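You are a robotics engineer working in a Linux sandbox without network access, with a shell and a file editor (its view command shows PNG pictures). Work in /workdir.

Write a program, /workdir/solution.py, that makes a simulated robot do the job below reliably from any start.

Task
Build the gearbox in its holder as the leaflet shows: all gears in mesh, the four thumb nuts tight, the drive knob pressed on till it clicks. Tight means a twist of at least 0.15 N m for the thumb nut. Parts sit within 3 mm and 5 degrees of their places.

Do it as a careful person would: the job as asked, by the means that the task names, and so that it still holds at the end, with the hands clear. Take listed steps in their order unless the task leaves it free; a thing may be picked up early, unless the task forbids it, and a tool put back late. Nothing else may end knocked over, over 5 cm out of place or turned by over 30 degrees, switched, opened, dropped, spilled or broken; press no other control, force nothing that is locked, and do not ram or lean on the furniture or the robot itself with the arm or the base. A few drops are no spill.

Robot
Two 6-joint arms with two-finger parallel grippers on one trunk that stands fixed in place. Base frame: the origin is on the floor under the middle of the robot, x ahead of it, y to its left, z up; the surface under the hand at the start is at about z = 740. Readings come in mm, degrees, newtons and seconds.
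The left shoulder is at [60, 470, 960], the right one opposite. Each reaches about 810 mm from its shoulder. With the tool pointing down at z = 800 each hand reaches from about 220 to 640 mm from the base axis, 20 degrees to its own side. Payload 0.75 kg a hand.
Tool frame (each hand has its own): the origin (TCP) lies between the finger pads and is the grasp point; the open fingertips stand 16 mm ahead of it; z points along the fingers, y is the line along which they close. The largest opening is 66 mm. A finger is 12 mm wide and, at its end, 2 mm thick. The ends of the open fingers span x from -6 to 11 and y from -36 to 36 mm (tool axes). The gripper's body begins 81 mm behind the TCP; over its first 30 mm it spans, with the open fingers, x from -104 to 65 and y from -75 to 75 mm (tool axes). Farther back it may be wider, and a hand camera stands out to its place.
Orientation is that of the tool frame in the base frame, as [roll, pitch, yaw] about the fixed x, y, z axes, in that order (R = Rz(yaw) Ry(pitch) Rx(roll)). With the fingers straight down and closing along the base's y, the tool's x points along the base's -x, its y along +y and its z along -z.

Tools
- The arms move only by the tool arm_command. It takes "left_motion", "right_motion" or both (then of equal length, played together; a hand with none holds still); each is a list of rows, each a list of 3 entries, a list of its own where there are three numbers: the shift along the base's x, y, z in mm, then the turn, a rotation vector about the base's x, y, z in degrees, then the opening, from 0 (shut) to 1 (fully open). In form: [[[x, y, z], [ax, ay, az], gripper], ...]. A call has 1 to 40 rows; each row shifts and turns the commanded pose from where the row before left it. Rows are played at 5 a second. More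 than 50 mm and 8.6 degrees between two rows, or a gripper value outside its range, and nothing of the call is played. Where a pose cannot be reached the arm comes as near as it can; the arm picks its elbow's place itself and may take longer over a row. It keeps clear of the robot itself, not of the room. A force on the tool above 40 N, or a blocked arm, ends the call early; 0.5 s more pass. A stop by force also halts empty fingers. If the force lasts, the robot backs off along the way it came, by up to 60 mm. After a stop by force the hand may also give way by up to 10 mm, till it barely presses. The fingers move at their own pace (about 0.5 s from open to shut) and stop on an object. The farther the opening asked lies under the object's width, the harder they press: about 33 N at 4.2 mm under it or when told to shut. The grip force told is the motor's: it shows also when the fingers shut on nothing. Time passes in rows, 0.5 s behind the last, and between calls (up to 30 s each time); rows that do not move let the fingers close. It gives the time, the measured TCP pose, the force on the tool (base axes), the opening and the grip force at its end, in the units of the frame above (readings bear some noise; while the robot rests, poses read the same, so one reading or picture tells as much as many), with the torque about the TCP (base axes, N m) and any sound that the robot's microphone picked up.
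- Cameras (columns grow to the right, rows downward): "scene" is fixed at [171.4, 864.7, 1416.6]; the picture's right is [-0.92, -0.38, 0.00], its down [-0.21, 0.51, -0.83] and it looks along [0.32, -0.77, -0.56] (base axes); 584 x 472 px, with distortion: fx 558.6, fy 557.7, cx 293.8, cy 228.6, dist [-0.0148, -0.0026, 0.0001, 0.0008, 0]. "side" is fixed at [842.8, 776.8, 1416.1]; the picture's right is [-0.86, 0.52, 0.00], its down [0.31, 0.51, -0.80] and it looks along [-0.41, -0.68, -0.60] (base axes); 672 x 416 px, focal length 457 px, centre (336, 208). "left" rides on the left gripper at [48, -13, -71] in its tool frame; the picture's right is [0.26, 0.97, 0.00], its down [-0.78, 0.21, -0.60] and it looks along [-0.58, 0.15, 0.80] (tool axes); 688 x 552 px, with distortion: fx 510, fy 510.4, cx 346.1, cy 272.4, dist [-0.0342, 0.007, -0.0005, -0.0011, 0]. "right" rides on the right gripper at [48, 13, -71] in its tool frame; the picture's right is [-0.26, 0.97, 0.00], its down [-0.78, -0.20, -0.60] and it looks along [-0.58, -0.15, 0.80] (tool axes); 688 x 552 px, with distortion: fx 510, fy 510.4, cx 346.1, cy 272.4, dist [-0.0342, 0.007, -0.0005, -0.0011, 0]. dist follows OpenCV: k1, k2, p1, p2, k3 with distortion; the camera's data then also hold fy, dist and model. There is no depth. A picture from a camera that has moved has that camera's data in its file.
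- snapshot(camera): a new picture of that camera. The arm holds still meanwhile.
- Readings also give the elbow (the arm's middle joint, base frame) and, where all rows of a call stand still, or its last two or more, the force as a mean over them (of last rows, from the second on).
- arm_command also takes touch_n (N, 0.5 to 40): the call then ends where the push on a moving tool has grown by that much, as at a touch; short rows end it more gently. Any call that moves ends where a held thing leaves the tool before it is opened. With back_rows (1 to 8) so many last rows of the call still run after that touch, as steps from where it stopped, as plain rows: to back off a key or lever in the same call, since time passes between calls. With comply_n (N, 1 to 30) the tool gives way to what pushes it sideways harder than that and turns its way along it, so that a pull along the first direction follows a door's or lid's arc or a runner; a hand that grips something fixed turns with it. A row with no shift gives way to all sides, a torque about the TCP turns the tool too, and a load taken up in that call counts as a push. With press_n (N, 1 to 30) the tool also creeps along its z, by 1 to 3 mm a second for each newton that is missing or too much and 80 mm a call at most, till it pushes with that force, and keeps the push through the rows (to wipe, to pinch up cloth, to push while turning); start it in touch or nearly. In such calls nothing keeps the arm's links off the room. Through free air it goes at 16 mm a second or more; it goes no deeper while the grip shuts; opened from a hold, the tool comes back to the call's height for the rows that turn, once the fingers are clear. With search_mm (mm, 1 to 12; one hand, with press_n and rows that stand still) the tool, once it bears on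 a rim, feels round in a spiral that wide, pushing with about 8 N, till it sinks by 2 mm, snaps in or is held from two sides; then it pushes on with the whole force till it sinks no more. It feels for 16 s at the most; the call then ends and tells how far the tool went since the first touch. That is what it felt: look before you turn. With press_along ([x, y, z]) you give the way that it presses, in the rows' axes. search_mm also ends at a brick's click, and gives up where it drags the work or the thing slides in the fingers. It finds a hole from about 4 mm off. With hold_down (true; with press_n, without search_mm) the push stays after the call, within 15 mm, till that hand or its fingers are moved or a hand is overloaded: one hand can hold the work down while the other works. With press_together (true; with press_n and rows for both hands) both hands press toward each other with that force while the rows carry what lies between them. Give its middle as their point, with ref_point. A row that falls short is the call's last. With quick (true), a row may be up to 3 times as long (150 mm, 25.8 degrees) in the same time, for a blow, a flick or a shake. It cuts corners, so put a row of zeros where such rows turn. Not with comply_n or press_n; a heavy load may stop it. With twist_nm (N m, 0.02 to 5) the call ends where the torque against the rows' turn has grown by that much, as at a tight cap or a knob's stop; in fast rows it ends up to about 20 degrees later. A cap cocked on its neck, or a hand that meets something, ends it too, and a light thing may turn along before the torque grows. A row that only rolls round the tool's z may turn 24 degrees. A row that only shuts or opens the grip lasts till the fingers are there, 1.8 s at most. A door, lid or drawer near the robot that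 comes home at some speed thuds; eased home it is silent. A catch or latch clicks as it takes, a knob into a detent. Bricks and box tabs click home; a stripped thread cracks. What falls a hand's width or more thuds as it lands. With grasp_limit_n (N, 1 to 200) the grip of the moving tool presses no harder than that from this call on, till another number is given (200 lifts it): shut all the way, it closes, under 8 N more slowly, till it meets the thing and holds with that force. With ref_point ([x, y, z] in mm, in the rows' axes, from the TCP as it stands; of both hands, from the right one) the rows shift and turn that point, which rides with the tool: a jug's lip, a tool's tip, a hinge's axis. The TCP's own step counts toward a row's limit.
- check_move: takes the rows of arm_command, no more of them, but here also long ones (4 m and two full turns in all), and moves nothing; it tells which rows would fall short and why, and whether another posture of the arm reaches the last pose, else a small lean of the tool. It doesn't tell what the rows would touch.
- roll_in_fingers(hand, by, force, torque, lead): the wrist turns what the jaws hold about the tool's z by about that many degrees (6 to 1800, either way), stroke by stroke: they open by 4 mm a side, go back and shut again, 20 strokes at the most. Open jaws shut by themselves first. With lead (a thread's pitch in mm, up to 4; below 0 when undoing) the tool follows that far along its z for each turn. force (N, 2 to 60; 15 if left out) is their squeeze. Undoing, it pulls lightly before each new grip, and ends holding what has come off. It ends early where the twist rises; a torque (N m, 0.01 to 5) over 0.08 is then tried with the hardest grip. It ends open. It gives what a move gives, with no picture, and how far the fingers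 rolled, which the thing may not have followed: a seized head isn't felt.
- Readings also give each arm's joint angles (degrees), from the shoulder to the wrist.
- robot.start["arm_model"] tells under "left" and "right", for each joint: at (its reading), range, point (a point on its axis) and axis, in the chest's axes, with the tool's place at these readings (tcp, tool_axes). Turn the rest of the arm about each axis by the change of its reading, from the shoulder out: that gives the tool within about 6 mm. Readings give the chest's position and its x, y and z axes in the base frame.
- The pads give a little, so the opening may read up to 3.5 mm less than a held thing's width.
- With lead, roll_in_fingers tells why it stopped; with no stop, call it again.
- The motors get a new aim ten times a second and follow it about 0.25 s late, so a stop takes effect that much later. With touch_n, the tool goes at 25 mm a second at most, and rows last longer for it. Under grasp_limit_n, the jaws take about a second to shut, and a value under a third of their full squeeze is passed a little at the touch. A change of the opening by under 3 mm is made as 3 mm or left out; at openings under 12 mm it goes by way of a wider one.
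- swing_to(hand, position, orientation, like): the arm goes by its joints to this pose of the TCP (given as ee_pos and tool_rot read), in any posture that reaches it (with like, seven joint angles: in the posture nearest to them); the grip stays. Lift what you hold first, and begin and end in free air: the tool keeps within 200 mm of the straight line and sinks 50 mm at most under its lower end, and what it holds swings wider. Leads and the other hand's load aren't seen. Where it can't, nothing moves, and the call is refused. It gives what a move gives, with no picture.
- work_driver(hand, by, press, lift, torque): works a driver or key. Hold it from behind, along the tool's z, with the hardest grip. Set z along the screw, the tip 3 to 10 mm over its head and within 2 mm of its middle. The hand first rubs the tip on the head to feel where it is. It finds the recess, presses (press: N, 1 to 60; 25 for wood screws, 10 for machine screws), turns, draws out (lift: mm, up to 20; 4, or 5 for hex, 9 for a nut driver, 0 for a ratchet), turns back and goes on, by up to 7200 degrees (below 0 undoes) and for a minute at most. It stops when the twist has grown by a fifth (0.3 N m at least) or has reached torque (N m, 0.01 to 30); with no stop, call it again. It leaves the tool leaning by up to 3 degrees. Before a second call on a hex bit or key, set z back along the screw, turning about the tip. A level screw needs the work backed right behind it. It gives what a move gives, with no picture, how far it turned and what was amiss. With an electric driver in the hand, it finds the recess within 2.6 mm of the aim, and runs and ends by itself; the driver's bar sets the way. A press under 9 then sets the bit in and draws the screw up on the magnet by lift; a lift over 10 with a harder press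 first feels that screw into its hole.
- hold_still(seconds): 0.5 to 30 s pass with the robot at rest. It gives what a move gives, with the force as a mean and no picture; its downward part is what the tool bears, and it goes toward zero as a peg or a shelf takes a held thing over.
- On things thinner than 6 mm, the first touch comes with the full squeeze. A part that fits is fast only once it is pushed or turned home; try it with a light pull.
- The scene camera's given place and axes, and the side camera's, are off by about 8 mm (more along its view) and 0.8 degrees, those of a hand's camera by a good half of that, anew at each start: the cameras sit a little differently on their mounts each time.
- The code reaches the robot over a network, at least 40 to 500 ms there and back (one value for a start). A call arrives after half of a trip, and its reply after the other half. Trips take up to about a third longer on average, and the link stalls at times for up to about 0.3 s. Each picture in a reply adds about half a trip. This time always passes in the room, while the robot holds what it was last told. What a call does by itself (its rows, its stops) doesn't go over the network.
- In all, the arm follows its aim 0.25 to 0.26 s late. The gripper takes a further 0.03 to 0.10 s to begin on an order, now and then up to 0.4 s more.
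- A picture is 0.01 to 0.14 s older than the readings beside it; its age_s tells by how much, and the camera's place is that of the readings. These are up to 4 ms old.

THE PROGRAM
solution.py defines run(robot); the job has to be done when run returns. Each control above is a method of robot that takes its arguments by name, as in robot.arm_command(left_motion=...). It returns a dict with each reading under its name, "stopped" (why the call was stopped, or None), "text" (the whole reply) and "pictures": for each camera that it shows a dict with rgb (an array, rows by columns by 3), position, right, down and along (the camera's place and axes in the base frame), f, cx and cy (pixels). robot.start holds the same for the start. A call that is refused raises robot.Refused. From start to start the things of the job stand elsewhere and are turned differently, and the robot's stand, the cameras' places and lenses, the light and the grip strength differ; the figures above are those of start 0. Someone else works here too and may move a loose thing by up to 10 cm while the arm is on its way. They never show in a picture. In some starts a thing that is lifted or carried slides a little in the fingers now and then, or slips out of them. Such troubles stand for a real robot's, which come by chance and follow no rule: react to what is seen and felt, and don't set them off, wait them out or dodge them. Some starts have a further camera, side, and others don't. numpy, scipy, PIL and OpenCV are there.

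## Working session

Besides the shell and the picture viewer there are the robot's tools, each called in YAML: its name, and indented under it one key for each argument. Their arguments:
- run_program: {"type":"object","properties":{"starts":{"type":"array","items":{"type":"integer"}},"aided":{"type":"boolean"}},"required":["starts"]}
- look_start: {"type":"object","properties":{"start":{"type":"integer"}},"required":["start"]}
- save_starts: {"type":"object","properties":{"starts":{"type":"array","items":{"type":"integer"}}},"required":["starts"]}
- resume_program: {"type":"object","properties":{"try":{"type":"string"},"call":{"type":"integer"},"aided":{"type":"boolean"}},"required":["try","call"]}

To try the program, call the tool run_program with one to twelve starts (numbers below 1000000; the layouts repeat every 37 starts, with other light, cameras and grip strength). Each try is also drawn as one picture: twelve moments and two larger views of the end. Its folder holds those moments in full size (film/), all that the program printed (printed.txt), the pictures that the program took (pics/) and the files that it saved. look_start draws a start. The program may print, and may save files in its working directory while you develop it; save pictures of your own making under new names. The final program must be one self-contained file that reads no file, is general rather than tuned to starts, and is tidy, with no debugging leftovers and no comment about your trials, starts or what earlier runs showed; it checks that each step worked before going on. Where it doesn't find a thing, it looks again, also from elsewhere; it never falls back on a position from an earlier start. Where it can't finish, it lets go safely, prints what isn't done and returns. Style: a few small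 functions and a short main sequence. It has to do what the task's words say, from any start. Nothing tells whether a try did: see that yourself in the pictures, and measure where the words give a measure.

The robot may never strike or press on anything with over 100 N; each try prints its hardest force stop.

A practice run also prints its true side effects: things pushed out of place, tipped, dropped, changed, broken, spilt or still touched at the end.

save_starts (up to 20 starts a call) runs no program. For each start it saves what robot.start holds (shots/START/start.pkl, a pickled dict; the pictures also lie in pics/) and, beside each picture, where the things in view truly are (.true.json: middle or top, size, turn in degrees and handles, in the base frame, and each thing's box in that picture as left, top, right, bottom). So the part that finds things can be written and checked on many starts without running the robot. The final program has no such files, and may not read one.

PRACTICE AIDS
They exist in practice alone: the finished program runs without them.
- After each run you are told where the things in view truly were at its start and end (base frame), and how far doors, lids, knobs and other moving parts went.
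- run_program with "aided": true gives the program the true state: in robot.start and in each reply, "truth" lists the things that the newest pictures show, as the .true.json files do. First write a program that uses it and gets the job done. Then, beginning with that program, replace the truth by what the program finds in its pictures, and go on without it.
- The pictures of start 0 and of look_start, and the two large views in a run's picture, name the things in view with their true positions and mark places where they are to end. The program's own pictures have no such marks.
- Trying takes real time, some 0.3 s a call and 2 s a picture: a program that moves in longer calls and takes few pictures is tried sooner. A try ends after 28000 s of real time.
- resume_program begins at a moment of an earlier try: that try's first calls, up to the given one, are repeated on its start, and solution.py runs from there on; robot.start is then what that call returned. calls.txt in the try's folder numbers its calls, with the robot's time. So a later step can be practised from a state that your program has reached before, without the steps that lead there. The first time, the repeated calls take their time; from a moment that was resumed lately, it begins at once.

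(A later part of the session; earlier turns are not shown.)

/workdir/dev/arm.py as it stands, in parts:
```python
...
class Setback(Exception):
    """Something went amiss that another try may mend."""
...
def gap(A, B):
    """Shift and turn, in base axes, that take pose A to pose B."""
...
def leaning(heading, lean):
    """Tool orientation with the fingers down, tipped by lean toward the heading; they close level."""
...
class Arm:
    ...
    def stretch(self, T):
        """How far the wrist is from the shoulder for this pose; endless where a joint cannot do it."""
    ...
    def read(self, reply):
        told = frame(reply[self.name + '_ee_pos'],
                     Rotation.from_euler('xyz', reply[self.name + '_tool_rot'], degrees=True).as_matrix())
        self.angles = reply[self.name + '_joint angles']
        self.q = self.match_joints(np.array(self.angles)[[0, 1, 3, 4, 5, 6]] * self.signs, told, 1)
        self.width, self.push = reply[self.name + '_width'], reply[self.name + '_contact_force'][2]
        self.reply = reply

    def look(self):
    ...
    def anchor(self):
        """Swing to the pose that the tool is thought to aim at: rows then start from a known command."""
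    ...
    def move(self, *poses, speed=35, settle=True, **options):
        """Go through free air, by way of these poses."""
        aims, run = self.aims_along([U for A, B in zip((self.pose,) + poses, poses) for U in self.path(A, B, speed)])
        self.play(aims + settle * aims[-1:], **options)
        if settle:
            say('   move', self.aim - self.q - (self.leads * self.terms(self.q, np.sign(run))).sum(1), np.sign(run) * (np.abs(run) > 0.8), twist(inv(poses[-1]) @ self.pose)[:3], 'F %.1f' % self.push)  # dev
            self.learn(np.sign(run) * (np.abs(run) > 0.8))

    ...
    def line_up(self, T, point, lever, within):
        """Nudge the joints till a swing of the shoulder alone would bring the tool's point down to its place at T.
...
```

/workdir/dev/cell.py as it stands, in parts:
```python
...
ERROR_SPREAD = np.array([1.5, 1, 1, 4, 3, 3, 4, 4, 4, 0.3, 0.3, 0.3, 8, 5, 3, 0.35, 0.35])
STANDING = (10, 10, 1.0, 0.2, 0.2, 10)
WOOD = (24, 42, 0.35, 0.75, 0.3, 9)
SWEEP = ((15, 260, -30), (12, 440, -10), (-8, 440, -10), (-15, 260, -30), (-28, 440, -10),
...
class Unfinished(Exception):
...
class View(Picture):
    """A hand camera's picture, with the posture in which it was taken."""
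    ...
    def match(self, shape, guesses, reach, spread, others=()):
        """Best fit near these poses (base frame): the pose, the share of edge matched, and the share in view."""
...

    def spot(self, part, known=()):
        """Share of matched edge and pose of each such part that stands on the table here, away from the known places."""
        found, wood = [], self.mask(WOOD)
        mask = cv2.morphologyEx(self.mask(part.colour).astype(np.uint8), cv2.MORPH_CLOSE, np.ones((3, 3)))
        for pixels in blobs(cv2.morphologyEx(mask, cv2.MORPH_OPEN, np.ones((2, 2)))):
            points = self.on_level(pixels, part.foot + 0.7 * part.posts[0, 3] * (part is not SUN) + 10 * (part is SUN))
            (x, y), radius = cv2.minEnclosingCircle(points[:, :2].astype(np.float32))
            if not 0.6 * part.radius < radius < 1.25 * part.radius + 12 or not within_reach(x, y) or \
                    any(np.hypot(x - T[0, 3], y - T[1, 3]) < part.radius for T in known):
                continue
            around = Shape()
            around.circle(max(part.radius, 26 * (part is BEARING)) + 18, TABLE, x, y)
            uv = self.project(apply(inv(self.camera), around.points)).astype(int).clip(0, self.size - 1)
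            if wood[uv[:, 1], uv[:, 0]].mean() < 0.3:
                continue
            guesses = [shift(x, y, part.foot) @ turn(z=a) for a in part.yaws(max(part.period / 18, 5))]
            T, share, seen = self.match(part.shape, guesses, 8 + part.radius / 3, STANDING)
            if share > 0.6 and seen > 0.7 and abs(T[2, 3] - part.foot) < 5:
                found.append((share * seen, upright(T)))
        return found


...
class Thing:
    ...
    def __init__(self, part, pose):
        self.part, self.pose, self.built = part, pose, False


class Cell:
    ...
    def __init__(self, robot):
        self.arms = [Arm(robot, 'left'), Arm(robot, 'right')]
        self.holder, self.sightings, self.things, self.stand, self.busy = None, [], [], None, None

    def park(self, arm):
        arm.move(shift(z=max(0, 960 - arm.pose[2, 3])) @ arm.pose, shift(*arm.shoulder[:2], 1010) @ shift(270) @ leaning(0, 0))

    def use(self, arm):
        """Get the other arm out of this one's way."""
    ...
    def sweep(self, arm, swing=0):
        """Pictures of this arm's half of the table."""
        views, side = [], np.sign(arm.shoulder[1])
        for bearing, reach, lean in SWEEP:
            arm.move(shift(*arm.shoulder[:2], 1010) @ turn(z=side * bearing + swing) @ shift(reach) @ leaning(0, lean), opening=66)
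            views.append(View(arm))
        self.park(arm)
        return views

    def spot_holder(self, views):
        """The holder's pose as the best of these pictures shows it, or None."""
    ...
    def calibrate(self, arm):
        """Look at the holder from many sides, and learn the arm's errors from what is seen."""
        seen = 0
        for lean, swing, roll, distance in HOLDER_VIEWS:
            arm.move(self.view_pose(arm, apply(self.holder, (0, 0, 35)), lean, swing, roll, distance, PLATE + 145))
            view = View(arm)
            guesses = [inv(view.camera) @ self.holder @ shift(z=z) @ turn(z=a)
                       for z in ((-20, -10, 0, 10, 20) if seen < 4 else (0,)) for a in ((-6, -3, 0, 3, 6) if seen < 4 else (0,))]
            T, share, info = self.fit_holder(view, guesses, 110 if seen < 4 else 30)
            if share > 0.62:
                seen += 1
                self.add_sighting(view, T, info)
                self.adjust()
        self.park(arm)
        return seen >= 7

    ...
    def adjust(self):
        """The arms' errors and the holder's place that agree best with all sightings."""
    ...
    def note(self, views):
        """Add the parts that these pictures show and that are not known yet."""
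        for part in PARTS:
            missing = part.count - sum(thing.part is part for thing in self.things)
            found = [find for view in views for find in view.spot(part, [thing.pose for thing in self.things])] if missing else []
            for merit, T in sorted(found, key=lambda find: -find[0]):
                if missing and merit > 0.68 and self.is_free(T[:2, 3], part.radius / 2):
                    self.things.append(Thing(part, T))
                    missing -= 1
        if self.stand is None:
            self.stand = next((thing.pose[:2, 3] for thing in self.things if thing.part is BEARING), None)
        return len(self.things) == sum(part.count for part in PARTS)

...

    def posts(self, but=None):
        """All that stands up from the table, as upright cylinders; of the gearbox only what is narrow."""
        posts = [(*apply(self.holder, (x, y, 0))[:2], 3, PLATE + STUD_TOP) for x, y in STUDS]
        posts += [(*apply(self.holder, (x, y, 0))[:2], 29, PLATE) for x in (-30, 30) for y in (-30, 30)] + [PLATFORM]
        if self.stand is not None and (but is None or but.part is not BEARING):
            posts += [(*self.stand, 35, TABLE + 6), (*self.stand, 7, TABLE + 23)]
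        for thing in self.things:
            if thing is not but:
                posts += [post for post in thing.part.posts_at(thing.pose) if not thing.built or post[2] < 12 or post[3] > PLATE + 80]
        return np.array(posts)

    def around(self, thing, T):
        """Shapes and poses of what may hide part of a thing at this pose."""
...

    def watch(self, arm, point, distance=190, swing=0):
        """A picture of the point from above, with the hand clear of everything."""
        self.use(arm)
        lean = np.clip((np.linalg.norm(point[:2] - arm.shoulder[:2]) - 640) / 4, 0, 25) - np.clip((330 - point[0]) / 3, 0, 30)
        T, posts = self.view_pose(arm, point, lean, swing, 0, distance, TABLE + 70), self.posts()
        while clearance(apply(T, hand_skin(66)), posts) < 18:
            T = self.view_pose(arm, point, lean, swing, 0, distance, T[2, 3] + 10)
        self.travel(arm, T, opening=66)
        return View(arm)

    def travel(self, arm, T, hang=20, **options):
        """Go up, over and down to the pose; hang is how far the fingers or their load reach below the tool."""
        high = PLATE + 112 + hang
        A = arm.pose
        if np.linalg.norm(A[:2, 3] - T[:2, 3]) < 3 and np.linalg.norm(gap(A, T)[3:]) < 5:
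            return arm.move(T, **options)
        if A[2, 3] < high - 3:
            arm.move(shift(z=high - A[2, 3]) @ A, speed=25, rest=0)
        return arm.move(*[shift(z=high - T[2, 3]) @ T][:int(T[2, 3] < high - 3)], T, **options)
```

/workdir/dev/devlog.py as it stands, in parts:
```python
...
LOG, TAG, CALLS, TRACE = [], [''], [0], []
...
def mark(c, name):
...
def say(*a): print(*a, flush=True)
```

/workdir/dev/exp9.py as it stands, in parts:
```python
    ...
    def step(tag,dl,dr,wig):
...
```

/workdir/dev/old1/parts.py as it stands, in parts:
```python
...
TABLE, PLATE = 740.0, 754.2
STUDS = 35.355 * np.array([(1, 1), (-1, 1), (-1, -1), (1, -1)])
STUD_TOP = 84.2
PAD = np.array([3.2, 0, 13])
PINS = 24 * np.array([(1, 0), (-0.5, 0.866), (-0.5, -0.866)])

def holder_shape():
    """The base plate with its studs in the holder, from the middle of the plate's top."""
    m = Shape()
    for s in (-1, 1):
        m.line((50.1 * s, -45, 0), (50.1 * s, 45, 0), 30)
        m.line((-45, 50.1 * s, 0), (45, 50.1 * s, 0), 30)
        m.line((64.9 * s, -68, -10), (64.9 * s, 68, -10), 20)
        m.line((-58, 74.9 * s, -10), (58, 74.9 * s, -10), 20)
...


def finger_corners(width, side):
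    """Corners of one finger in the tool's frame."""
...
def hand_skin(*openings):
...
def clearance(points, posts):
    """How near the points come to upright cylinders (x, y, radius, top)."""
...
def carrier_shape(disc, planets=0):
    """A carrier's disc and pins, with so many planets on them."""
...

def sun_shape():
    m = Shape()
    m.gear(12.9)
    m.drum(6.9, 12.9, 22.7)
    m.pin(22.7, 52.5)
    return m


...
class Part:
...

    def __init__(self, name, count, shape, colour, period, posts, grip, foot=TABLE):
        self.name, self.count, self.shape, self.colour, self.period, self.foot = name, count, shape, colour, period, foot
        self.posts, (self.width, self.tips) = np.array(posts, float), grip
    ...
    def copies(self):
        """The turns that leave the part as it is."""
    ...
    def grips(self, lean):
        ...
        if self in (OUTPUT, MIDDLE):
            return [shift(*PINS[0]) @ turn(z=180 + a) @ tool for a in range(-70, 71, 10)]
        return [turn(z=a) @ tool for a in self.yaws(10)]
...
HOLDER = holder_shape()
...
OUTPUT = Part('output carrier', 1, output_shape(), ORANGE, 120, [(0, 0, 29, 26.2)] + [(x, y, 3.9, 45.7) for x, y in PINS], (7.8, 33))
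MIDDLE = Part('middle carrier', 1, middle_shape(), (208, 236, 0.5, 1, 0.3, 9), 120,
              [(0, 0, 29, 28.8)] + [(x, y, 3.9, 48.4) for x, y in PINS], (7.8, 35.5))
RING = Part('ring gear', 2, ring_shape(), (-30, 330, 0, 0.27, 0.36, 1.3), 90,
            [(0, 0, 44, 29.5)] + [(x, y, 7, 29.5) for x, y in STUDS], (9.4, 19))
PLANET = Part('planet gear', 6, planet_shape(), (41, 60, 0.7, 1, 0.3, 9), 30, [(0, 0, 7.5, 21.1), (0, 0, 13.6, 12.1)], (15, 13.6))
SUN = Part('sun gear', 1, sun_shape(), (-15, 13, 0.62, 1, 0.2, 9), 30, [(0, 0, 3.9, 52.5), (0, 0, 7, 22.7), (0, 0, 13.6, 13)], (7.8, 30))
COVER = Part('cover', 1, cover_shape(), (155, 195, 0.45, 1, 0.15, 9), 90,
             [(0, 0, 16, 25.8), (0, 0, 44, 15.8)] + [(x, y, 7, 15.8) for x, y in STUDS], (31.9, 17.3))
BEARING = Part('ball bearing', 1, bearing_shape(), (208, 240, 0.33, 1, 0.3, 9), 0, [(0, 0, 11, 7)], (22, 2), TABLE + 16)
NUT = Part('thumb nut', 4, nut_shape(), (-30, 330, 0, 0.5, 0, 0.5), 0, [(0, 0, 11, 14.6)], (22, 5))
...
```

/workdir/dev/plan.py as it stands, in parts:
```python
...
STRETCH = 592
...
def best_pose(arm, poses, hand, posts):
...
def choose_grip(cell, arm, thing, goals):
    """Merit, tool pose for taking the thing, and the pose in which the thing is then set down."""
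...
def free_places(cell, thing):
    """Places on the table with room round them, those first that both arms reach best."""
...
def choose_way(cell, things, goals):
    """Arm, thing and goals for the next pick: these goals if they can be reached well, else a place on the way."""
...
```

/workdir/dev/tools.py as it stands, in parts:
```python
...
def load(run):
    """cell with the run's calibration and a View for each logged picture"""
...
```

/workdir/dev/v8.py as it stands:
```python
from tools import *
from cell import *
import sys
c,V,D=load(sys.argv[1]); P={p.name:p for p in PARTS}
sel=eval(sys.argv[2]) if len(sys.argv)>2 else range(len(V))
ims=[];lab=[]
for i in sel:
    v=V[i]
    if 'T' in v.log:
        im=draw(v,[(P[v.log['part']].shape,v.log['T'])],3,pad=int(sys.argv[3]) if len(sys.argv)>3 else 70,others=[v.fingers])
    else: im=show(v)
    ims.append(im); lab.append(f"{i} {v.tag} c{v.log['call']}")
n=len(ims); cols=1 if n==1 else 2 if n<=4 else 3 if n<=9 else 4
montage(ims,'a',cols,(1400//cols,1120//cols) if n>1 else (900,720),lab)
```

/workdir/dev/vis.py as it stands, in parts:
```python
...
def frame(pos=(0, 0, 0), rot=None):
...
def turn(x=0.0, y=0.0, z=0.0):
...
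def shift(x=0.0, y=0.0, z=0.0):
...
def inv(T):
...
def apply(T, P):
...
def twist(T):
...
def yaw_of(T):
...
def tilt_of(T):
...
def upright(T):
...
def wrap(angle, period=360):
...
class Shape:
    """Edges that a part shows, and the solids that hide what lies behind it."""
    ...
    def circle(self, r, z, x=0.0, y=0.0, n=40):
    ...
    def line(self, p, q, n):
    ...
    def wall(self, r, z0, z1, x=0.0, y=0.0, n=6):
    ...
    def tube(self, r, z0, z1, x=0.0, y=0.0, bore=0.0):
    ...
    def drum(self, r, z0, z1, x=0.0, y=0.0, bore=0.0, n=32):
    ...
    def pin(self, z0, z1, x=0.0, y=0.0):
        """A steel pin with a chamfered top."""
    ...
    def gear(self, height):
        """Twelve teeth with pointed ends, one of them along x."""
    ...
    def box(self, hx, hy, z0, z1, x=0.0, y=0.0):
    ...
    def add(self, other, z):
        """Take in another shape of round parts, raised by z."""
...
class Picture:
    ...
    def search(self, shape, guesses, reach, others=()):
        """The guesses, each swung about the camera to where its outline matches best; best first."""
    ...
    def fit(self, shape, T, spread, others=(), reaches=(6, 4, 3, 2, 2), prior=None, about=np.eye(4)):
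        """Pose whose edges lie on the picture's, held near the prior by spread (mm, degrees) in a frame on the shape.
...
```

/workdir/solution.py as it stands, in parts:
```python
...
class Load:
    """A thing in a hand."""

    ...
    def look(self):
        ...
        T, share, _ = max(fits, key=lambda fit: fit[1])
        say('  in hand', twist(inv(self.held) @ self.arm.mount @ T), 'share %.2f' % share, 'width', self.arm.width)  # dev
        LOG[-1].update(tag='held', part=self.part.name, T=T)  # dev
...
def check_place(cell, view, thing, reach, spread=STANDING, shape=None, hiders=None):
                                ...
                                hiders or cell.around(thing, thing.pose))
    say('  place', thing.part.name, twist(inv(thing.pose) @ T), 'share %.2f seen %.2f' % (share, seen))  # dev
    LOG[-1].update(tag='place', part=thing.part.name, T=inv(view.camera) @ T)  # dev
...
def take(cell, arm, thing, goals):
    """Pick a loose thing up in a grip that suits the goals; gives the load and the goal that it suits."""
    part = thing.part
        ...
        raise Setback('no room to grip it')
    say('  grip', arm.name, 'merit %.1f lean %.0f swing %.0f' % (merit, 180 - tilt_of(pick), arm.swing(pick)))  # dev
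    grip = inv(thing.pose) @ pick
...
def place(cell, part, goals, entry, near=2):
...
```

View /workdir/start0/pics/000_scene.png

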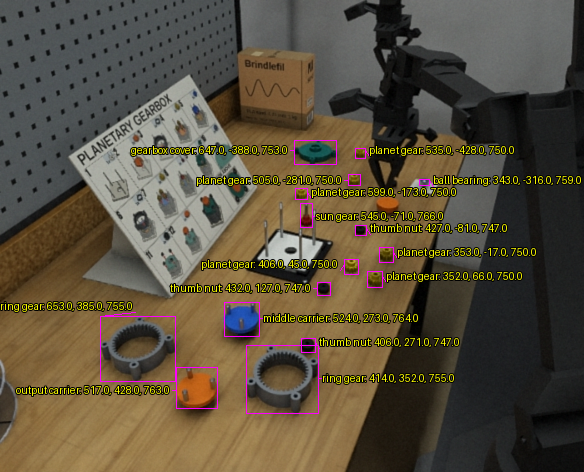

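```bash
cd /workdir; ls runs/019_start12 runs/019_start12/film; head -30 runs/019_start12/printed.txt | cut -c1-200; cd dev; python3 - <<'E'
import pickle
D=pickle.load(open('/workdir/runs/019_start12/log.pkl','rb'))
print([(i,l['tag'],l.get('part'),l['call']) for i,l in enumerate(D['log'])])
t=D['trace'][-3]; print(t[3].keys()); print(t[3]['text'])
E
```

```text
runs/019_start12:
calls.txt
film
film.png
log.pkl
marks.pkl
pics
printed.txt
solution.py

runs/019_start12/film:
00_0s.png
01_39s.png
02_78s.png
03_121s.png
04_201s.png
05_280s.png
06_429s.png
07_592s.png
08_771s.png
09_902s.png
10_1065s.png
11_1189s.png
  place ball bearing [-0.26  0.07 -0.01 -0.01  0.    2.43] share 0.81 seen 1.00
  grip right merit -3.7 lean 0 swing -4
  place ball bearing [ 0.23  0.01 -0.12 -0.01  0.01  2.25] share 0.94 seen 1.00
   line [ 5.33 -0.17] [ 0.23 -0.77  0.25] h 1.0 [-0.11  1.05 -0.7  -0.12  0.03 -0.18]
   line [0.29 0.16] [ 0.07 -0.22  0.09] h 4.4 [-0.19  0.85 -0.84  0.05  0.14 -0.14]
  at pick [-1.03 -0.33 -0.43 -0.06 -0.15 -0.04]
  closed [-0.86 -0.46 -0.01 -0.05 -0.06 -0.04] 20.4
  in hand [-0.08 -0.27 -0.15 -0.03  0.35 -0.23] share 0.92 width 20.4
  relay to [321.  15. 740.]
   sink [-4.07  0.81  1.32  0.64  0.73 -0.44] [ 0.36  0.99 -0.88 -0.68 -0.34  0.13] [-5.0, -10.4, 2.9]
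   sink [-1.09  0.35 -0.41  0.54  0.23 -0.53] [ 0.35  1.36 -0.38 -0.65 -0.71  0.01] [-5.6, -12.9, 8.6]
  place ball bearing [ 0.57  0.52 -0.11 -0.02  0.01  2.15] share 0.91 seen 1.00
  grip left merit -16.3 lean 15 swing -8
  place ball bearing [-0.2  -0.09 -0.21 -0.01  0.   -0.56] share 0.90 seen 1.00
   line [3.5 0.9] [-0.46 -0.32 -0.08] h 4.5 [-0.07  1.19 -0.7  -0.09  0.03  0.32]
   line [-1.47  1.02] [-0.14 -0.09  0.06] h 9.5 [ 0.26  0.86 -0.33 -0.1  -0.09  0.19]
   line [ 0.78 -0.16] [-0.16 -0.12 -0.19] h 6.2 [ 0.25  0.82 -0.01 -0.1   0.22  0.32]
  at pick [ 0.86  0.07 -0.66 -0.03  0.05 -0.09]
  closed [ 1.89  0.04  0.3  -0.06  0.24 -0.2 ] 20.7
  in hand [ 0.05  0.05 -0.04 -0.05  0.04  0.  ] share 0.98 width 20.7
  in hand [ 0.05  0.04  0.05  0.06 -0.09  0.03] share 0.93 width 20.7
   line [0.7  0.83] [-0.28 -0.54  0.14] h 6.6 [ 0.2  -1.13  0.54  0.04 -0.2   0.01]
   line [-0.06 -0.08] [ 0.13  0.17 -0.1 ] h 1.2 [ 0.25 -0.89  0.2  -0.14  0.21  0.25]
   dip [-0.07 -0.38 14.28 -0.29  0.24  0.1 ] [ 0.25  1.6   0.1  -0.19  0.34  0.27]
   sink [-0.98 -1.38 13.07 -0.51  0.54  0.11] [ 0.15  1.67  0.35 -0.15  0.11  0.25] [1.8, -0.8, 7.7]
   sink [-1.71 -2.02 10.88 -0.69  0.73  0.05] [ 0.13  1.6   0.23 -0.14  0.56  0.18] [5.0, -3.9, 11.0]
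   sink [-2.1  -2.28 10.37 -0.78  0.82  0.04] [ 0.12  1.69  0.36 -0.14  0.46  0.18] [5.1, -4.5, 10.3]
   sink [-2.5  -1.53  9.88 -0.72  0.67 -0.05] [ 0.25  1.5   0.37 -0.2   0.5   0.21] [7.7, -6.0, 11.8]
   sink [-0.98 -1.95  9.78 -0.73  0.75  0.25] [ 0.13  1.9   0.07 -0.21  0.45  0.08] [1.8, -1.9, 10.3]
   sink [-1.72 -1.78  9.88 -0.78  0.79  0.02] [-0.17  1.74  0.   -0.16  0.75  0.19] [3.1, -1.7, 9.7]
[(0, 'place', 'ball bearing', 548), (1, 'place', 'ball bearing', 551), (2, 'held', 'ball bearing', 558), (3, 'place', 'ball bearing', 568), (4, 'place', 'ball bearing', 571), (5, 'held', 'ball bearing', 579), (6, 'held', 'ball bearing', 582), (7, 'held', 'ball bearing', 601), (8, 'held', 'ball bearing', 620), (9, 'held', 'ball bearing', 638), (10, 'place', 'ball bearing', 661), (11, 'place', 'thumb nut', 663), (12, 'place', 'thumb nut', 666), (13, 'held', 'thumb nut', 673), (14, 'held', 'thumb nut', 676), (15, 'held', 'thumb nut', 682), (16, 'place', 'thumb nut', 688), (17, 'place', 'thumb nut', 703), (18, 'place', 'thumb nut', 716), (19, 'place', 'thumb nut', 729), (20, 'place', 'thumb nut', 742)]
dict_keys(['stopped', 'text', 'time', 'left_ee_pos', 'left_tool_rot', 'left_contact_force', 'left_moment', 'left_width', 'left_grip_force', 'left_joint angles', 'left_elbow', 'right_ee_pos', 'right_tool_rot', 'right_contact_force', 'right_moment', 'right_width', 'right_grip_force', 'right_joint angles', 'right_elbow', "left joints allow a turn about the tool's z of", 'chest position', 'chest axes'])
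time: 1180.7
left_ee_pos: [492.7, 135.5, 857.0]
left_tool_rot: [-177.7, 1.5, 26.4]
left_contact_force: [8.5, -6.6, -1.6]
left_moment: [0.05, -0.05, -0.01]
left_width: 0.0
left_grip_force: 0.0
left_joint angles: [37.6, 47.9, 0.0, 53.7, 0.3, 81.1, -116.1]
left_elbow: [268.1, 310.0, 1117.0]
right_ee_pos: [325.0, -465.8, 1026.8]
right_tool_rot: [179.8, 1.4, 177.2]
right_contact_force: [0.6, 0.0, -0.5]
right_moment: [0.0, 0.04, -0.01]
right_width: 29.2
right_grip_force: 0.0
right_joint angles: [0.9, -18.3, 0.0, 115.4, 0.1, 81.6, 3.7]
right_elbow: [22.1, -471.0, 1264.1]
left joints allow a turn about the tool's z of: [60.0, -290.0]
chest position: [0.0, 0.2, 960.1]
chest axes: [[1.0, 0.0, 0.0], [0.0, 1.0, 0.0], [0.0, 0.0, 1.0]]
```

```bash
cd /workdir/dev; cp -r old1 /tmp/old1 2>/dev/null; ls old1; python3 v8.py 019_start12 "[6,7,10,14,15,16]" 110
```

```text
arm.py
cell.py
devlog.py
job.py
parts.py
plan.py
vis.py
```

View /workdir/pics/a.png

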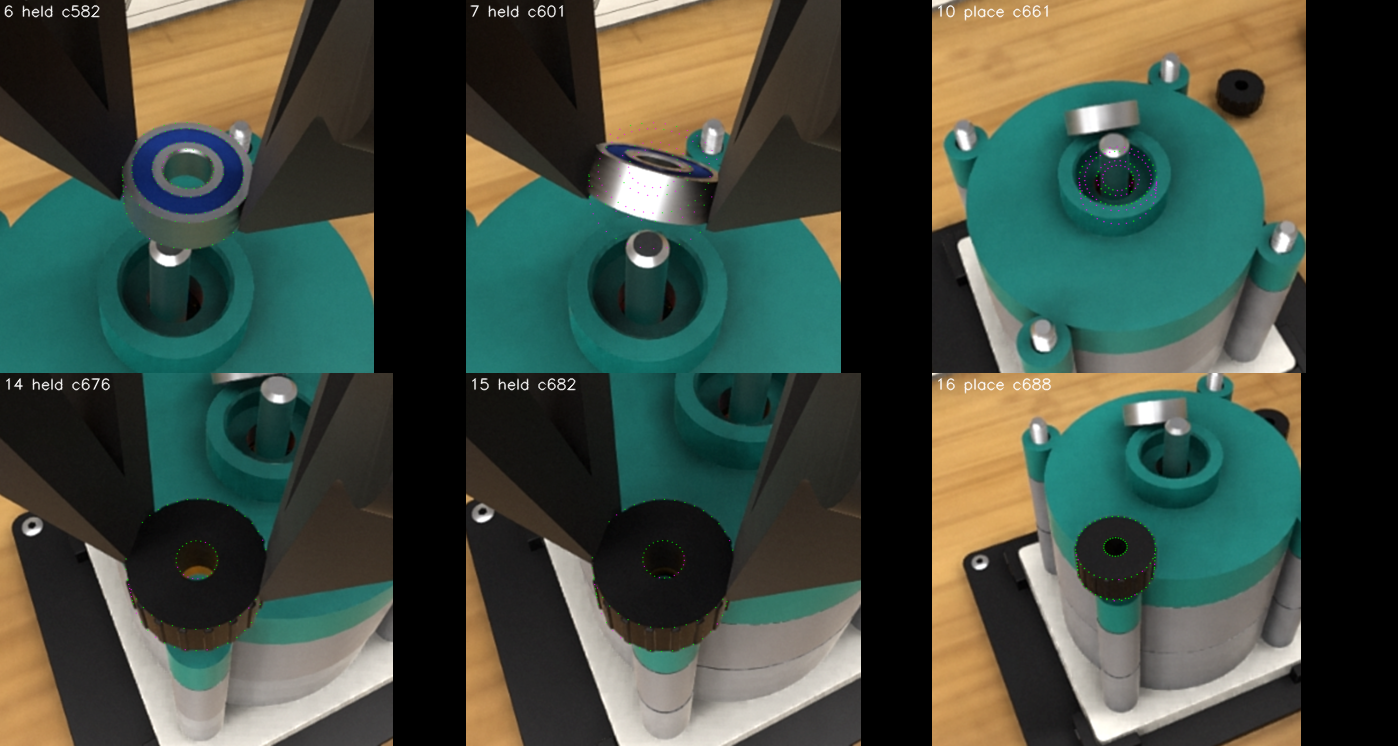

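```bash
cd /workdir/dev; python3 - <<'E'
import re
p=open('parts.py').read()
old=p[p.index('def holder_shape():'):p.index('def finger_corners')]
new='''def plate_shape():
    """The base plate with its studs, from the middle of its top."""
    m = Shape()
    for s in (-1, 1):
        m.line((50.1 * s, -45, 0), (50.1 * s, 45, 0), 30)
        m.line((-45, 50.1 * s, 0), (45, 50.1 * s, 0), 30)
    for x, y in STUDS:
        m.wall(2.9, 2, STUD_TOP - 4, x, y, 20)
        m.tube(2.9, 0, STUD_TOP - 3, x, y)
        m.circle(1.9, STUD_TOP, x, y, 12)
        m.circle(2.9, 0, x, y, 12)
    m.circle(12.3, 0)
    m.box(50.1, 50.1, -10, 0)
    return m


def holder_shape():
    """The base plate in its holder."""
    m = plate_shape()
    for s in (-1, 1):
        m.line((64.9 * s, -68, -10), (64.9 * s, 68, -10), 20)
        m.line((-58, 74.9 * s, -10), (58, 74.9 * s, -10), 20)
    for x, y in np.sign(STUDS):
        m.circle(3.95, -9.55, 57.07 * x, 67.08 * y, 12)
    m.box(64.9, 74.9, -13, -10)
    return m


'''
p=p.replace(old,new)
p=p.replace('''def sun_shape():
    m = Shape()
    m.gear(12.9)
    m.drum(6.9, 12.9, 22.7)
    m.pin(22.7, 52.5)
    return m
''','''def shaft_shape(foot):
    m = Shape()
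    m.pin(foot, 52.5)
    return m


def sun_shape():
    m = shaft_shape(22.7)
    m.gear(12.9)
    m.drum(6.9, 12.9, 22.7)
    return m
''')
p=p.replace("STUD_TOP = 84.2\n","STUD_TOP, SHAFT_TOP = 84.2, 99.7\n")
p=p.replace("grip, foot=TABLE):","grip, feet=(TABLE,)):").replace("self.period, self.foot = name, count, shape, colour, period, foot","self.period, self.feet = name, count, shape, colour, period, feet").replace("(22, 2), TABLE + 16)","(22, 2), (TABLE + 16, TABLE))")
p=p.replace("turn(z=180 + a) @ tool for a in range(-70, 71, 10)]","turn(z=180 + a) @ tool for a in range(-90, 91, 10)]")
open('parts.py','w').write(p)

a=open('arm.py').read()
a=a.replace('''        """Go through free air, by way of these poses."""
''','''        """Go through free air, by way of these poses."""
        self.anchor()
''')
a=a.replace('''        self.width, self.push = reply[self.name + '_width'], reply[self.name + '_contact_force'][2]
''','''        self.width, self.push = reply[self.name + '_width'], reply[self.name + '_contact_force'][2]
        self.moment = np.array(reply[self.name + '_moment'])
''')
open('arm.py','w').write(a)

c=open('cell.py').read()
c=c.replace("speed=25, rest=0)","speed=25, settle=False)")
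c=c.replace('''    def spot(self, part, known=()):
        """Share of matched edge and pose of each such part that stands on the table here, away from the known places."""''','''    def spot(self, part, foot, known=()):
        """Share of matched edge and pose of each such part that stands at this level, away from the known places."""''')
c=c.replace("part.foot","foot")
c=c.replace("found = [find for view in views for find in view.spot(part, [thing.pose for thing in self.things])] if missing else []",
"known = [thing.pose for thing in self.things]\n            found = [find for view in views for foot in part.feet for find in view.spot(part, foot, known)] if missing else []")
c=c.replace('''                    missing -= 1
        if self.stand is None:
            self.stand = next((thing.pose[:2, 3] for thing in self.things if thing.part is BEARING), None)
''','''                    missing -= 1
                    if part is BEARING and T[2, 3] > TABLE + 8:
                        self.stand = T[:2, 3]
''')
c=c.replace("self.part, self.pose, self.built = part, pose, False","self.part, self.shape, self.pose, self.built = part, part.shape, pose, False")
c=c.replace('''        self.holder, self.sightings, self.things, self.stand, self.busy = None, [], [], None, None
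''','''        self.holder, self.sightings, self.things, self.stand, self.busy = None, [], [], None, None
        self.casing, self.core, self.load = plate_shape(), None, None
''')
c=c.replace('''shift(*arm.shoulder[:2], 1010) @ shift(270) @ leaning(0, 0))
''','''shift(*arm.shoulder[:2], 1010) @ shift(270) @ leaning(0, 0))
        arm.anchored = False
''')
c=c.replace('''        views, side = [], np.sign(arm.shoulder[1])
''','''        views, side = [], np.sign(arm.shoulder[1])
        self.use(arm)
        arm.move(shift(z=max(0, 960 - arm.pose[2, 3])) @ arm.pose, settle=False)
''')
c=c.replace('''            views.append(View(arm))
        self.park(arm)
''','''            views.append(View(arm))
''')
c=c.replace('''        seen = 0
''','''        seen = 0
        self.use(arm)
''').replace('''                self.adjust()
        self.park(arm)
''','''                self.adjust()
''')
c=c.replace('''    def watch(self''','''    def register(self, view, hiders=()):
        """The small shift at which this picture shows the gearbox; the pose of its loose core is brought up to date."""
        C = inv(view.camera)
        others = [view.fingers] + [(shape, C @ T) for shape, T in hiders]
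        T, share, _ = view.fit(self.casing, C @ self.holder, CASING, others, (8, 6, 4, 3, 2, 2), about=shift(z=50))
        error = inv(C) @ T @ inv(self.holder) if share > 0.45 else np.eye(4)
        say('  casing', twist(shift(z=-50) @ inv(self.holder) @ error @ self.holder @ shift(z=50)), 'share %.2f' % share)  # dev
        LOG[-1].setdefault('fits', []).append((self.casing, T))  # dev
        if self.core:
            C = C @ error
            others += [(self.casing, C @ self.holder)] + [(t.shape, C @ t.pose) for t in self.things if t.built and t.part is BEARING]
            T, share, _ = view.fit(self.core.shape, C @ self.core.pose, CORE, others, (10, 8, 6, 4, 3, 2, 2))
            say('  core', twist(inv(self.core.pose) @ inv(C) @ T), twist(inv(self.holder) @ inv(C) @ T), 'share %.2f' % share)  # dev
            LOG[-1]['fits'].append((self.core.shape, T))  # dev
            if share > 0.5:
                self.core.pose = shift(*(inv(C) @ T)[:2, 3], self.core.pose[2, 3]) @ turn(z=yaw_of(inv(C) @ T))
        return error

    def watch(self''')
c=c.replace("STANDING = (10, 10, 1.0, 0.2, 0.2, 10)\n","STANDING, CASING, CORE = (10, 10, 1.0, 0.2, 0.2, 10), (1.5, 1.5, 0.7, 0.15, 0.15, 0.6), (1.5, 1.5, 0.1, 0.1, 0.1, 5)\n")
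open('cell.py','w').write(c)
E
cat > job.py <<'E'
from plan import *

IN_HAND, SEATED = (2, 0.8, 2, 1.5, 10, 6), (0.7, 0.7, 5, 0.7, 0.7, 10)
PIVOTS = ((0, 0), (0, 3), (0, -3), (4, 0), (-4, 0), (0, 7), (0, -7), (10, 0), (-10, 0), (20, 0), (-20, 0), (35, 0), (-35, 0))
TRIES = 8


class Load:
    """A thing in a hand."""

    def __init__(self, cell, arm, thing, held):
        self.cell, self.arm, self.thing, self.part, self.held = cell, arm, thing, thing.part, held

    @property
    def pose(self):
        return self.arm.pose @ self.held

    def tool_for(self, T):
        return T @ inv(self.held)

    def height(self, goal):
        return self.pose[2, 3] - goal[2, 3]

    def feel(self):
        if self.arm.width < 0.6 * self.part.width:
            self.cell.load = None
            raise Setback('it is not in the fingers')
        self.thing.pose = upright(self.pose)

    def look(self):
        """See how the thing lies in the fingers now; gives the picture."""
        self.feel()
        view, prior = View(self.arm), inv(self.arm.mount) @ self.held
        pads = upright(inv(self.held) @ shift(*PAD) @ turn(y=-180))
        others = [view.fingers, (HOLDER, inv(view.camera) @ self.cell.holder)]
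        guesses = [prior @ pads @ turn(y=pitch, z=yaw) @ inv(pads) for pitch, yaw in PIVOTS]
        best, share = prior, 0
        for k in range(len(guesses) + 3):
            if k == len(PIVOTS):
                guesses += [T for _, T in view.search(self.part.shape, guesses, 40, others)] + 3 * [prior]
            T, matched, _ = view.fit(self.part.shape, guesses[k], IN_HAND, others, (10, 8, 6, 4, 3, 2, 2), prior, pads)
            if matched > share + 0.02:
                best, share = T, matched
            if share > (0.72 if k > 6 else 0.84):
                break
        say('  in hand', twist(inv(pads) @ inv(prior) @ best @ pads), 'share %.2f' % share, k, 'width', self.arm.width)  # dev
        LOG[-1].update(tag='held', fits=[(self.part.shape, best)])  # dev
        if share < 0.5:
            raise Setback('it cannot be made out in the fingers')
        self.held = self.arm.mount @ best
        return view

    def reachable(self, T):
        tool = self.tool_for(T)
        return self.arm.stretch(tool) < STRETCH + 9 and clearance(apply(tool, hand_skin(self.part.width)), self.cell.posts(self.thing)) > -1

    def go(self, T, **options):
        self.arm.move(self.tool_for(T), **options)
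        self.feel()

    def carry(self, T):
        self.cell.travel(self.arm, self.tool_for(T), hang=self.arm.pose[2, 3] - self.pose[2, 3])
        self.feel()

    def sink(self, goal, depth, guided, **options):
        """One short step down toward the goal; gives whether it went freely."""
        before = self.height(goal)
        free = self.arm.sink(depth, self.tool_for(shift(z=before - depth) @ goal) if guided else None, **options)
        say('   sink %.1f' % depth, twist(inv(goal) @ self.pose), 'F %.1f' % self.arm.push, 'g' * guided, options or '')  # dev
        self.feel()
        return before - self.height(goal) > (0.25 if free else 0.55) * depth

    def lower(self, goal, floor, guided=True):
        """Feel the way down till the thing is only floor above the goal, with one shake where it sticks."""
        while self.height(goal) > floor + 1:
            depth = np.clip(self.height(goal) - floor, 2.5, 6 if guided else 4.5)
            if not self.sink(goal, depth, guided) and self.height(goal) > floor + 1.5 and not self.sink(goal, 3, guided, shake=1):
                return

    def let_go(self):
        self.thing.pose, self.cell.load = upright(self.pose), None
        self.arm.grip(min(self.part.width + 7, 66))
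        self.arm.move(shift(z=30) @ self.arm.pose, speed=10, settle=False)

    def set_down(self, place):
        self.carry(shift(z=12) @ place)
        self.lower(place, -0.5)
        self.let_go()
        self.thing.pose[2, 3] = TABLE


class Step:
    """How a part goes in. seats() gives the poses that will do. Heights above the seat: the entries, at which it
    meets something that it has to fit; firm, below which it finds the rest of its way alone; and floor, to let go."""

    def __init__(self, part, seats, entries, firm, floor=1.5, finish=Load.let_go):
        self.part, self.seats, self.entries, self.firm, self.floor, self.finish = part, seats, entries, firm, floor, finish

    def seat_near(self, T):
        """The seat that is turned most nearly as this pose is."""
        seats = [seat @ copy for seat in self.seats() for copy in self.part.copies()]
        seat = min(seats, key=lambda seat: abs(wrap(yaw_of(seat) - yaw_of(T))))
        return frame(seat[:3, 3], upright(T)[:3, :3]) if not self.part.period else seat


def see(cell, view, thing, guesses, reach, spread):
    """The thing's pose if the picture shows it near one of the guesses, else None."""
    turns = (0, -8, 8) if thing.part.period else (0,)
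    found = [view.match(thing.shape, [T @ turn(z=a) for a in turns], reach, spread, cell.around(thing, T)) for T in guesses]
    T, share, seen = max(found, key=lambda find: find[1] * (find[2] > 0.15))
    say('  see', thing.part.name, twist(inv(guesses[0]) @ T), 'share %.2f seen %.2f' % (share, seen))  # dev
    LOG[-1].update(tag='see'), LOG[-1].setdefault('fits', []).append((thing.shape, inv(view.camera) @ T))  # dev
    return T if share > 0.58 and seen > 0.15 else None


def take(cell, arm, thing, goals):
    """Pick a loose thing up in a grip that suits the goals; gives the load and the goal that it suits."""
    part = thing.part
    merit, pick, goal = choose_grip(cell, arm, thing, goals)
    say('  grip', arm.name, 'merit %.1f lean %.0f swing %.0f' % (merit, 180 - tilt_of(pick), arm.swing(pick)), thing.pose[:3, 3])  # dev
    grip = inv(thing.pose) @ pick
    cell.use(arm)
    cell.travel(arm, shift(z=max(58 - part.tips, 25)) @ pick, opening=min(part.width + 14, 66))
    T = see(cell, View(arm), thing, [thing.pose], 30, STANDING)
    if T is None or abs(T[2, 3] - thing.pose[2, 3]) > 5 or np.abs(gap(T, thing.pose)).max() > 9:
        raise Setback('it is not where it was')
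    thing.pose = upright(T) if part.period else frame(T[:3, 3], thing.pose[:3, :3])
    pick = thing.pose @ grip
    arm.move(shift(z=max(part.height - part.tips, 0) + 6) @ pick, speed=12, settle=False)
    arm.move(shift(z=7) @ pick, speed=6)
    arm.line_up(pick, PAD, 10, 1.0)
    arm.sink(arm.pose[2, 3] - pick[2, 3])
    say('  at pick', twist(inv(pick) @ arm.pose), 'F %.1f' % arm.push)  # dev
    arm.grip(0, grasp_limit_n=200)
    held = inv(arm.pose) @ thing.pose
    cell.load = load = Load(cell, arm, thing, shift(y=-apply(held @ grip, PAD)[1]) @ held)
    load.feel()
    arm.move(shift(z=30) @ arm.pose, speed=8)
    load.look()
    return load, goal


def enter(load, step, goal):
    """Bring the load down from above its first entry; gives whether it got firmly in."""
    cell, part = load.cell, load.part
    lever = 50 if part in (RING, COVER) else 13 if part in GEARS else 2
    for entry in step.entries:
        target = goal.copy()
        if goal[2, 3] + entry > PLATE + SHAFT_TOP - 3:
            target[:2, 3] += cell.core.pose[:2, 3] - step.seat_near(goal)[:2, 3]
        if load.height(target) > entry + 11:
            load.go(shift(z=entry + 7) @ target, speed=4)
        load.arm.line_up(load.tool_for(shift(z=entry - 0.5) @ target), load.held[:3, 3], lever, 0.5)
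        load.sink(target, load.height(target) - entry - 0.5, False)
        load.lower(target, max(entry - 4, step.floor), guided=False)
        if load.height(target) > max(entry - 2.3, step.firm):
            return False
    load.lower(goal, step.floor)
    return load.height(goal) < step.firm


def insert(load, step, goal):
    """Carry the load over its seat and lower it in, looking again and starting anew where it sticks."""
    above = shift(z=step.entries[0] + 13)
    if not (load.reachable(goal) and load.reachable(above @ goal)):
        raise Setback('it lies badly in the fingers')
    load.carry(above @ goal)
    for twist_by in (0, 0, 8, -8, 15):
        view = load.look()
        error = load.cell.register(view, [(load.part.shape, load.pose)])
        goal = step.seat_near(goal)
        if not load.reachable(goal):
            raise Setback('it lies badly in the fingers')
        if enter(load, step, error @ goal @ turn(z=twist_by * (load.part in GEARS))):
            return step.finish(load)
        say('  stuck at %.1f' % load.height(goal))  # dev
        load.go(above @ upright(load.pose) @ shift(z=-load.height(goal)), speed=5)
    raise Setback('it does not go in')


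def is_seated(cell, arm, thing, step):
    """Look whether the thing sits in its seat; where it sits higher, its pose is noted."""
    seat = step.seat_near(thing.pose)
    for swing in (0, 30):
        view = cell.watch(arm, apply(seat, (0, 0, thing.part.height / 2)), swing=swing)
        T = see(cell, view, thing, [seat], 12, SEATED)
        if T is None or T[2, 3] - seat[2, 3] > 2:
            T = see(cell, view, thing, [shift(z=z) @ seat for z in (0, 5, 10, 15, 20, *step.entries)], 12, SEATED)
        if T is not None:
            thing.pose = upright(T)
            thing.built = T[2, 3] - seat[2, 3] < 2
            if thing.built:
                take_in(cell, thing, seat)
                cell.register(view)
            return thing.built
    seek(cell, arm, thing)
    return False


def take_in(cell, thing, seat):
    """Make a seated thing part of what is known of the gearbox."""
    thing.pose[2, 3] = seat[2, 3]
    if thing.part in (RING, COVER):
        cell.casing.add(thing.shape, seat[2, 3] - PLATE)
    elif thing.part in (OUTPUT, MIDDLE, SUN):
        cell.core, thing.shape = thing, shaft_shape(32) if thing.part is SUN else carrier_shape(thing.part.posts[0, 3])
    elif thing.part is PLANET:
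        count = sum(other.built and other.part is PLANET for other in cell.things)
        cell.core.shape = carrier_shape(cell.core.part.posts[0, 3], (count - 1) % 3 + 1)


def seek(cell, arm, thing):
    """Look for a thing that is not where it was: round that place first, then all over the table."""
    cell.things.remove(thing)
    count = len(cell.things)
    for distance, swing in ((260, 0), (330, 30), (330, -30)):
        cell.note([cell.watch(arm, np.r_[thing.pose[:2, 3], TABLE], distance, swing)])
        if len(cell.things) > count:
            return
    find_all(cell)


def find_all(cell):
    for swing in (0, 7, -7):
        if any(cell.note(cell.sweep(arm, swing)) for arm in cell.arms):
            return


def put_away(cell):
    """Set down on a free place of the table whatever a hand holds."""
    load = cell.load
    if load:
        places = [shift(*place[:3, 3]) @ turn(z=yaw_of(load.pose) + a) for place in free_places(cell, load.thing)[:240:4] for a in range(-90, 91, 30)]
        hand, posts = hand_skin(load.part.width, min(load.part.width + 7, 66)), cell.posts(load.thing)
        load.set_down(best_pose(load.arm, map(load.tool_for, places), hand, posts)[1] @ load.held)


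def next_pick(cell, step):
    """Arm and thing for the next pick, and where to take it: to its seats, or to a place on the way (then last: False)."""
    loose = [thing for thing in cell.things if thing.part is step.part and not thing.built]
    if not loose:
        raise Unfinished(f'no {step.part.name} can be found')
    astray = [thing for thing in loose if cell.is_over_gearbox(thing.pose)]
    seats = step.seats()
    arm, thing, goals = choose_way(cell, astray or loose, seats)
    return arm, thing, goals, goals is seats


def install(cell, step):
    """Build one part in, and try anew where something goes amiss."""
    for _ in range(TRIES):
        arm, thing, goals, direct = next_pick(cell, step)
        try:
            load, goal = take(cell, arm, thing, goals)
            if not direct:
                load.set_down(goal)
                continue
            insert(load, step, goal)
        except Setback as trouble:
            print(f'{step.part.name}: {trouble}')
            budget(cell)  # dev
            if cell.load:
                put_away(cell)
                continue
        if not cell.is_over_gearbox(thing.pose):
            seek(cell, arm, thing)
        elif is_seated(cell, arm, thing, step):
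            mark(cell, step.part.name + ' %d' % sum(t.built and t.part is step.part for t in cell.things))  # dev
            return thing
        else:  # dev
            budget(cell)  # dev
    raise Unfinished(f'the {step.part.name} would not go in')


def planet_seat(cell, k):
    """Pose of a planet on a pin of the carrier, with its teeth in the ring's gaps."""
    x, y, z = apply(inv(cell.holder) @ cell.core.pose, (*PINS[k], cell.core.part.posts[0, 3]))
    return cell.holder @ shift(x, y, z) @ turn(z=15 - 2 * np.degrees(np.arctan2(y, x)))


def sun_seats(cell, rise):
    """Poses of a gear amid the carrier's planets, with its teeth in their gaps."""
    T = inv(cell.holder) @ cell.core.pose
    x, y, z = apply(T, (0, 0, cell.core.part.posts[0, 3] + rise))
    return [cell.holder @ shift(x / 2, y / 2, z) @ turn(z=4 * yaw_of(T) + a) for a in range(0, 120, 30)]


def survey(cell):
    """Find the holder, learn the arms' errors on it, and find the parts."""
    for arm in cell.arms:
        cell.park(arm)
    for swing in (0, 7, -7):
        views = [view for arm in cell.arms for view in cell.sweep(arm, swing)]
        cell.holder, cell.sightings = cell.spot_holder(views), []
        if cell.holder is not None and all(cell.calibrate(arm) or cell.calibrate(arm) for arm in cell.arms[::-1]):
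            say(len(cell.sightings), twist(cell.holder), np.linalg.norm(cell.adjust(), axis=1).max())  # dev
            if not cell.note(views):
                say('missing', len(cell.things))  # dev
                find_all(cell)
            say(*[(t.part.name[:3], t.pose[:2, 3].round().astype(int).tolist()) for t in cell.things])  # dev
            mark(cell, 'survey')  # dev
            return
    raise Unfinished('the holder cannot be made out')


def steps(cell):
    """The leaflet's steps, in their order."""
    def at(z, x=0, y=0, turns=(0,)):
        return lambda: [cell.holder @ shift(x, y, z) @ turn(z=a) for a in turns]

    planets = [Step(PLANET, lambda k=k: [planet_seat(cell, k)], [19.5], 7) for k in range(3)]
    return [Step(OUTPUT, at(-8.6, turns=range(0, 120, 15)), [8.6], 3.5, 1),
            Step(RING, at(0), [STUD_TOP], STUD_TOP - 6), *planets,
            Step(MIDDLE, lambda: sun_seats(cell, 1), [11.1], 5),
            Step(RING, at(30), [STUD_TOP - 30], STUD_TOP - 36), *planets,
            Step(SUN, lambda: sun_seats(cell, 0), [12.1], 6),
            Step(COVER, at(60), [SHAFT_TOP - 60, STUD_TOP - 60], 18),
            Step(BEARING, at(79), [SHAFT_TOP - 79, 6.8], 7.2, 5)]
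E
python3 - <<'E'
c=open('/workdir/dev/cell.py').read()
c=c.replace('''    def posts(self''','''    def is_over_gearbox(self, T):
        return np.abs((inv(self.holder) @ T)[:2, 3]).max() < 60

    def posts(self''')
open('/workdir/dev/cell.py','w').write(c)
p=open('/workdir/dev/parts.py').read()
p=p.rstrip()+"\nGEARS = (MIDDLE, PLANET, SUN)\n"
open('/workdir/dev/parts.py','w').write(p)
E
```

```text
(no output)
```

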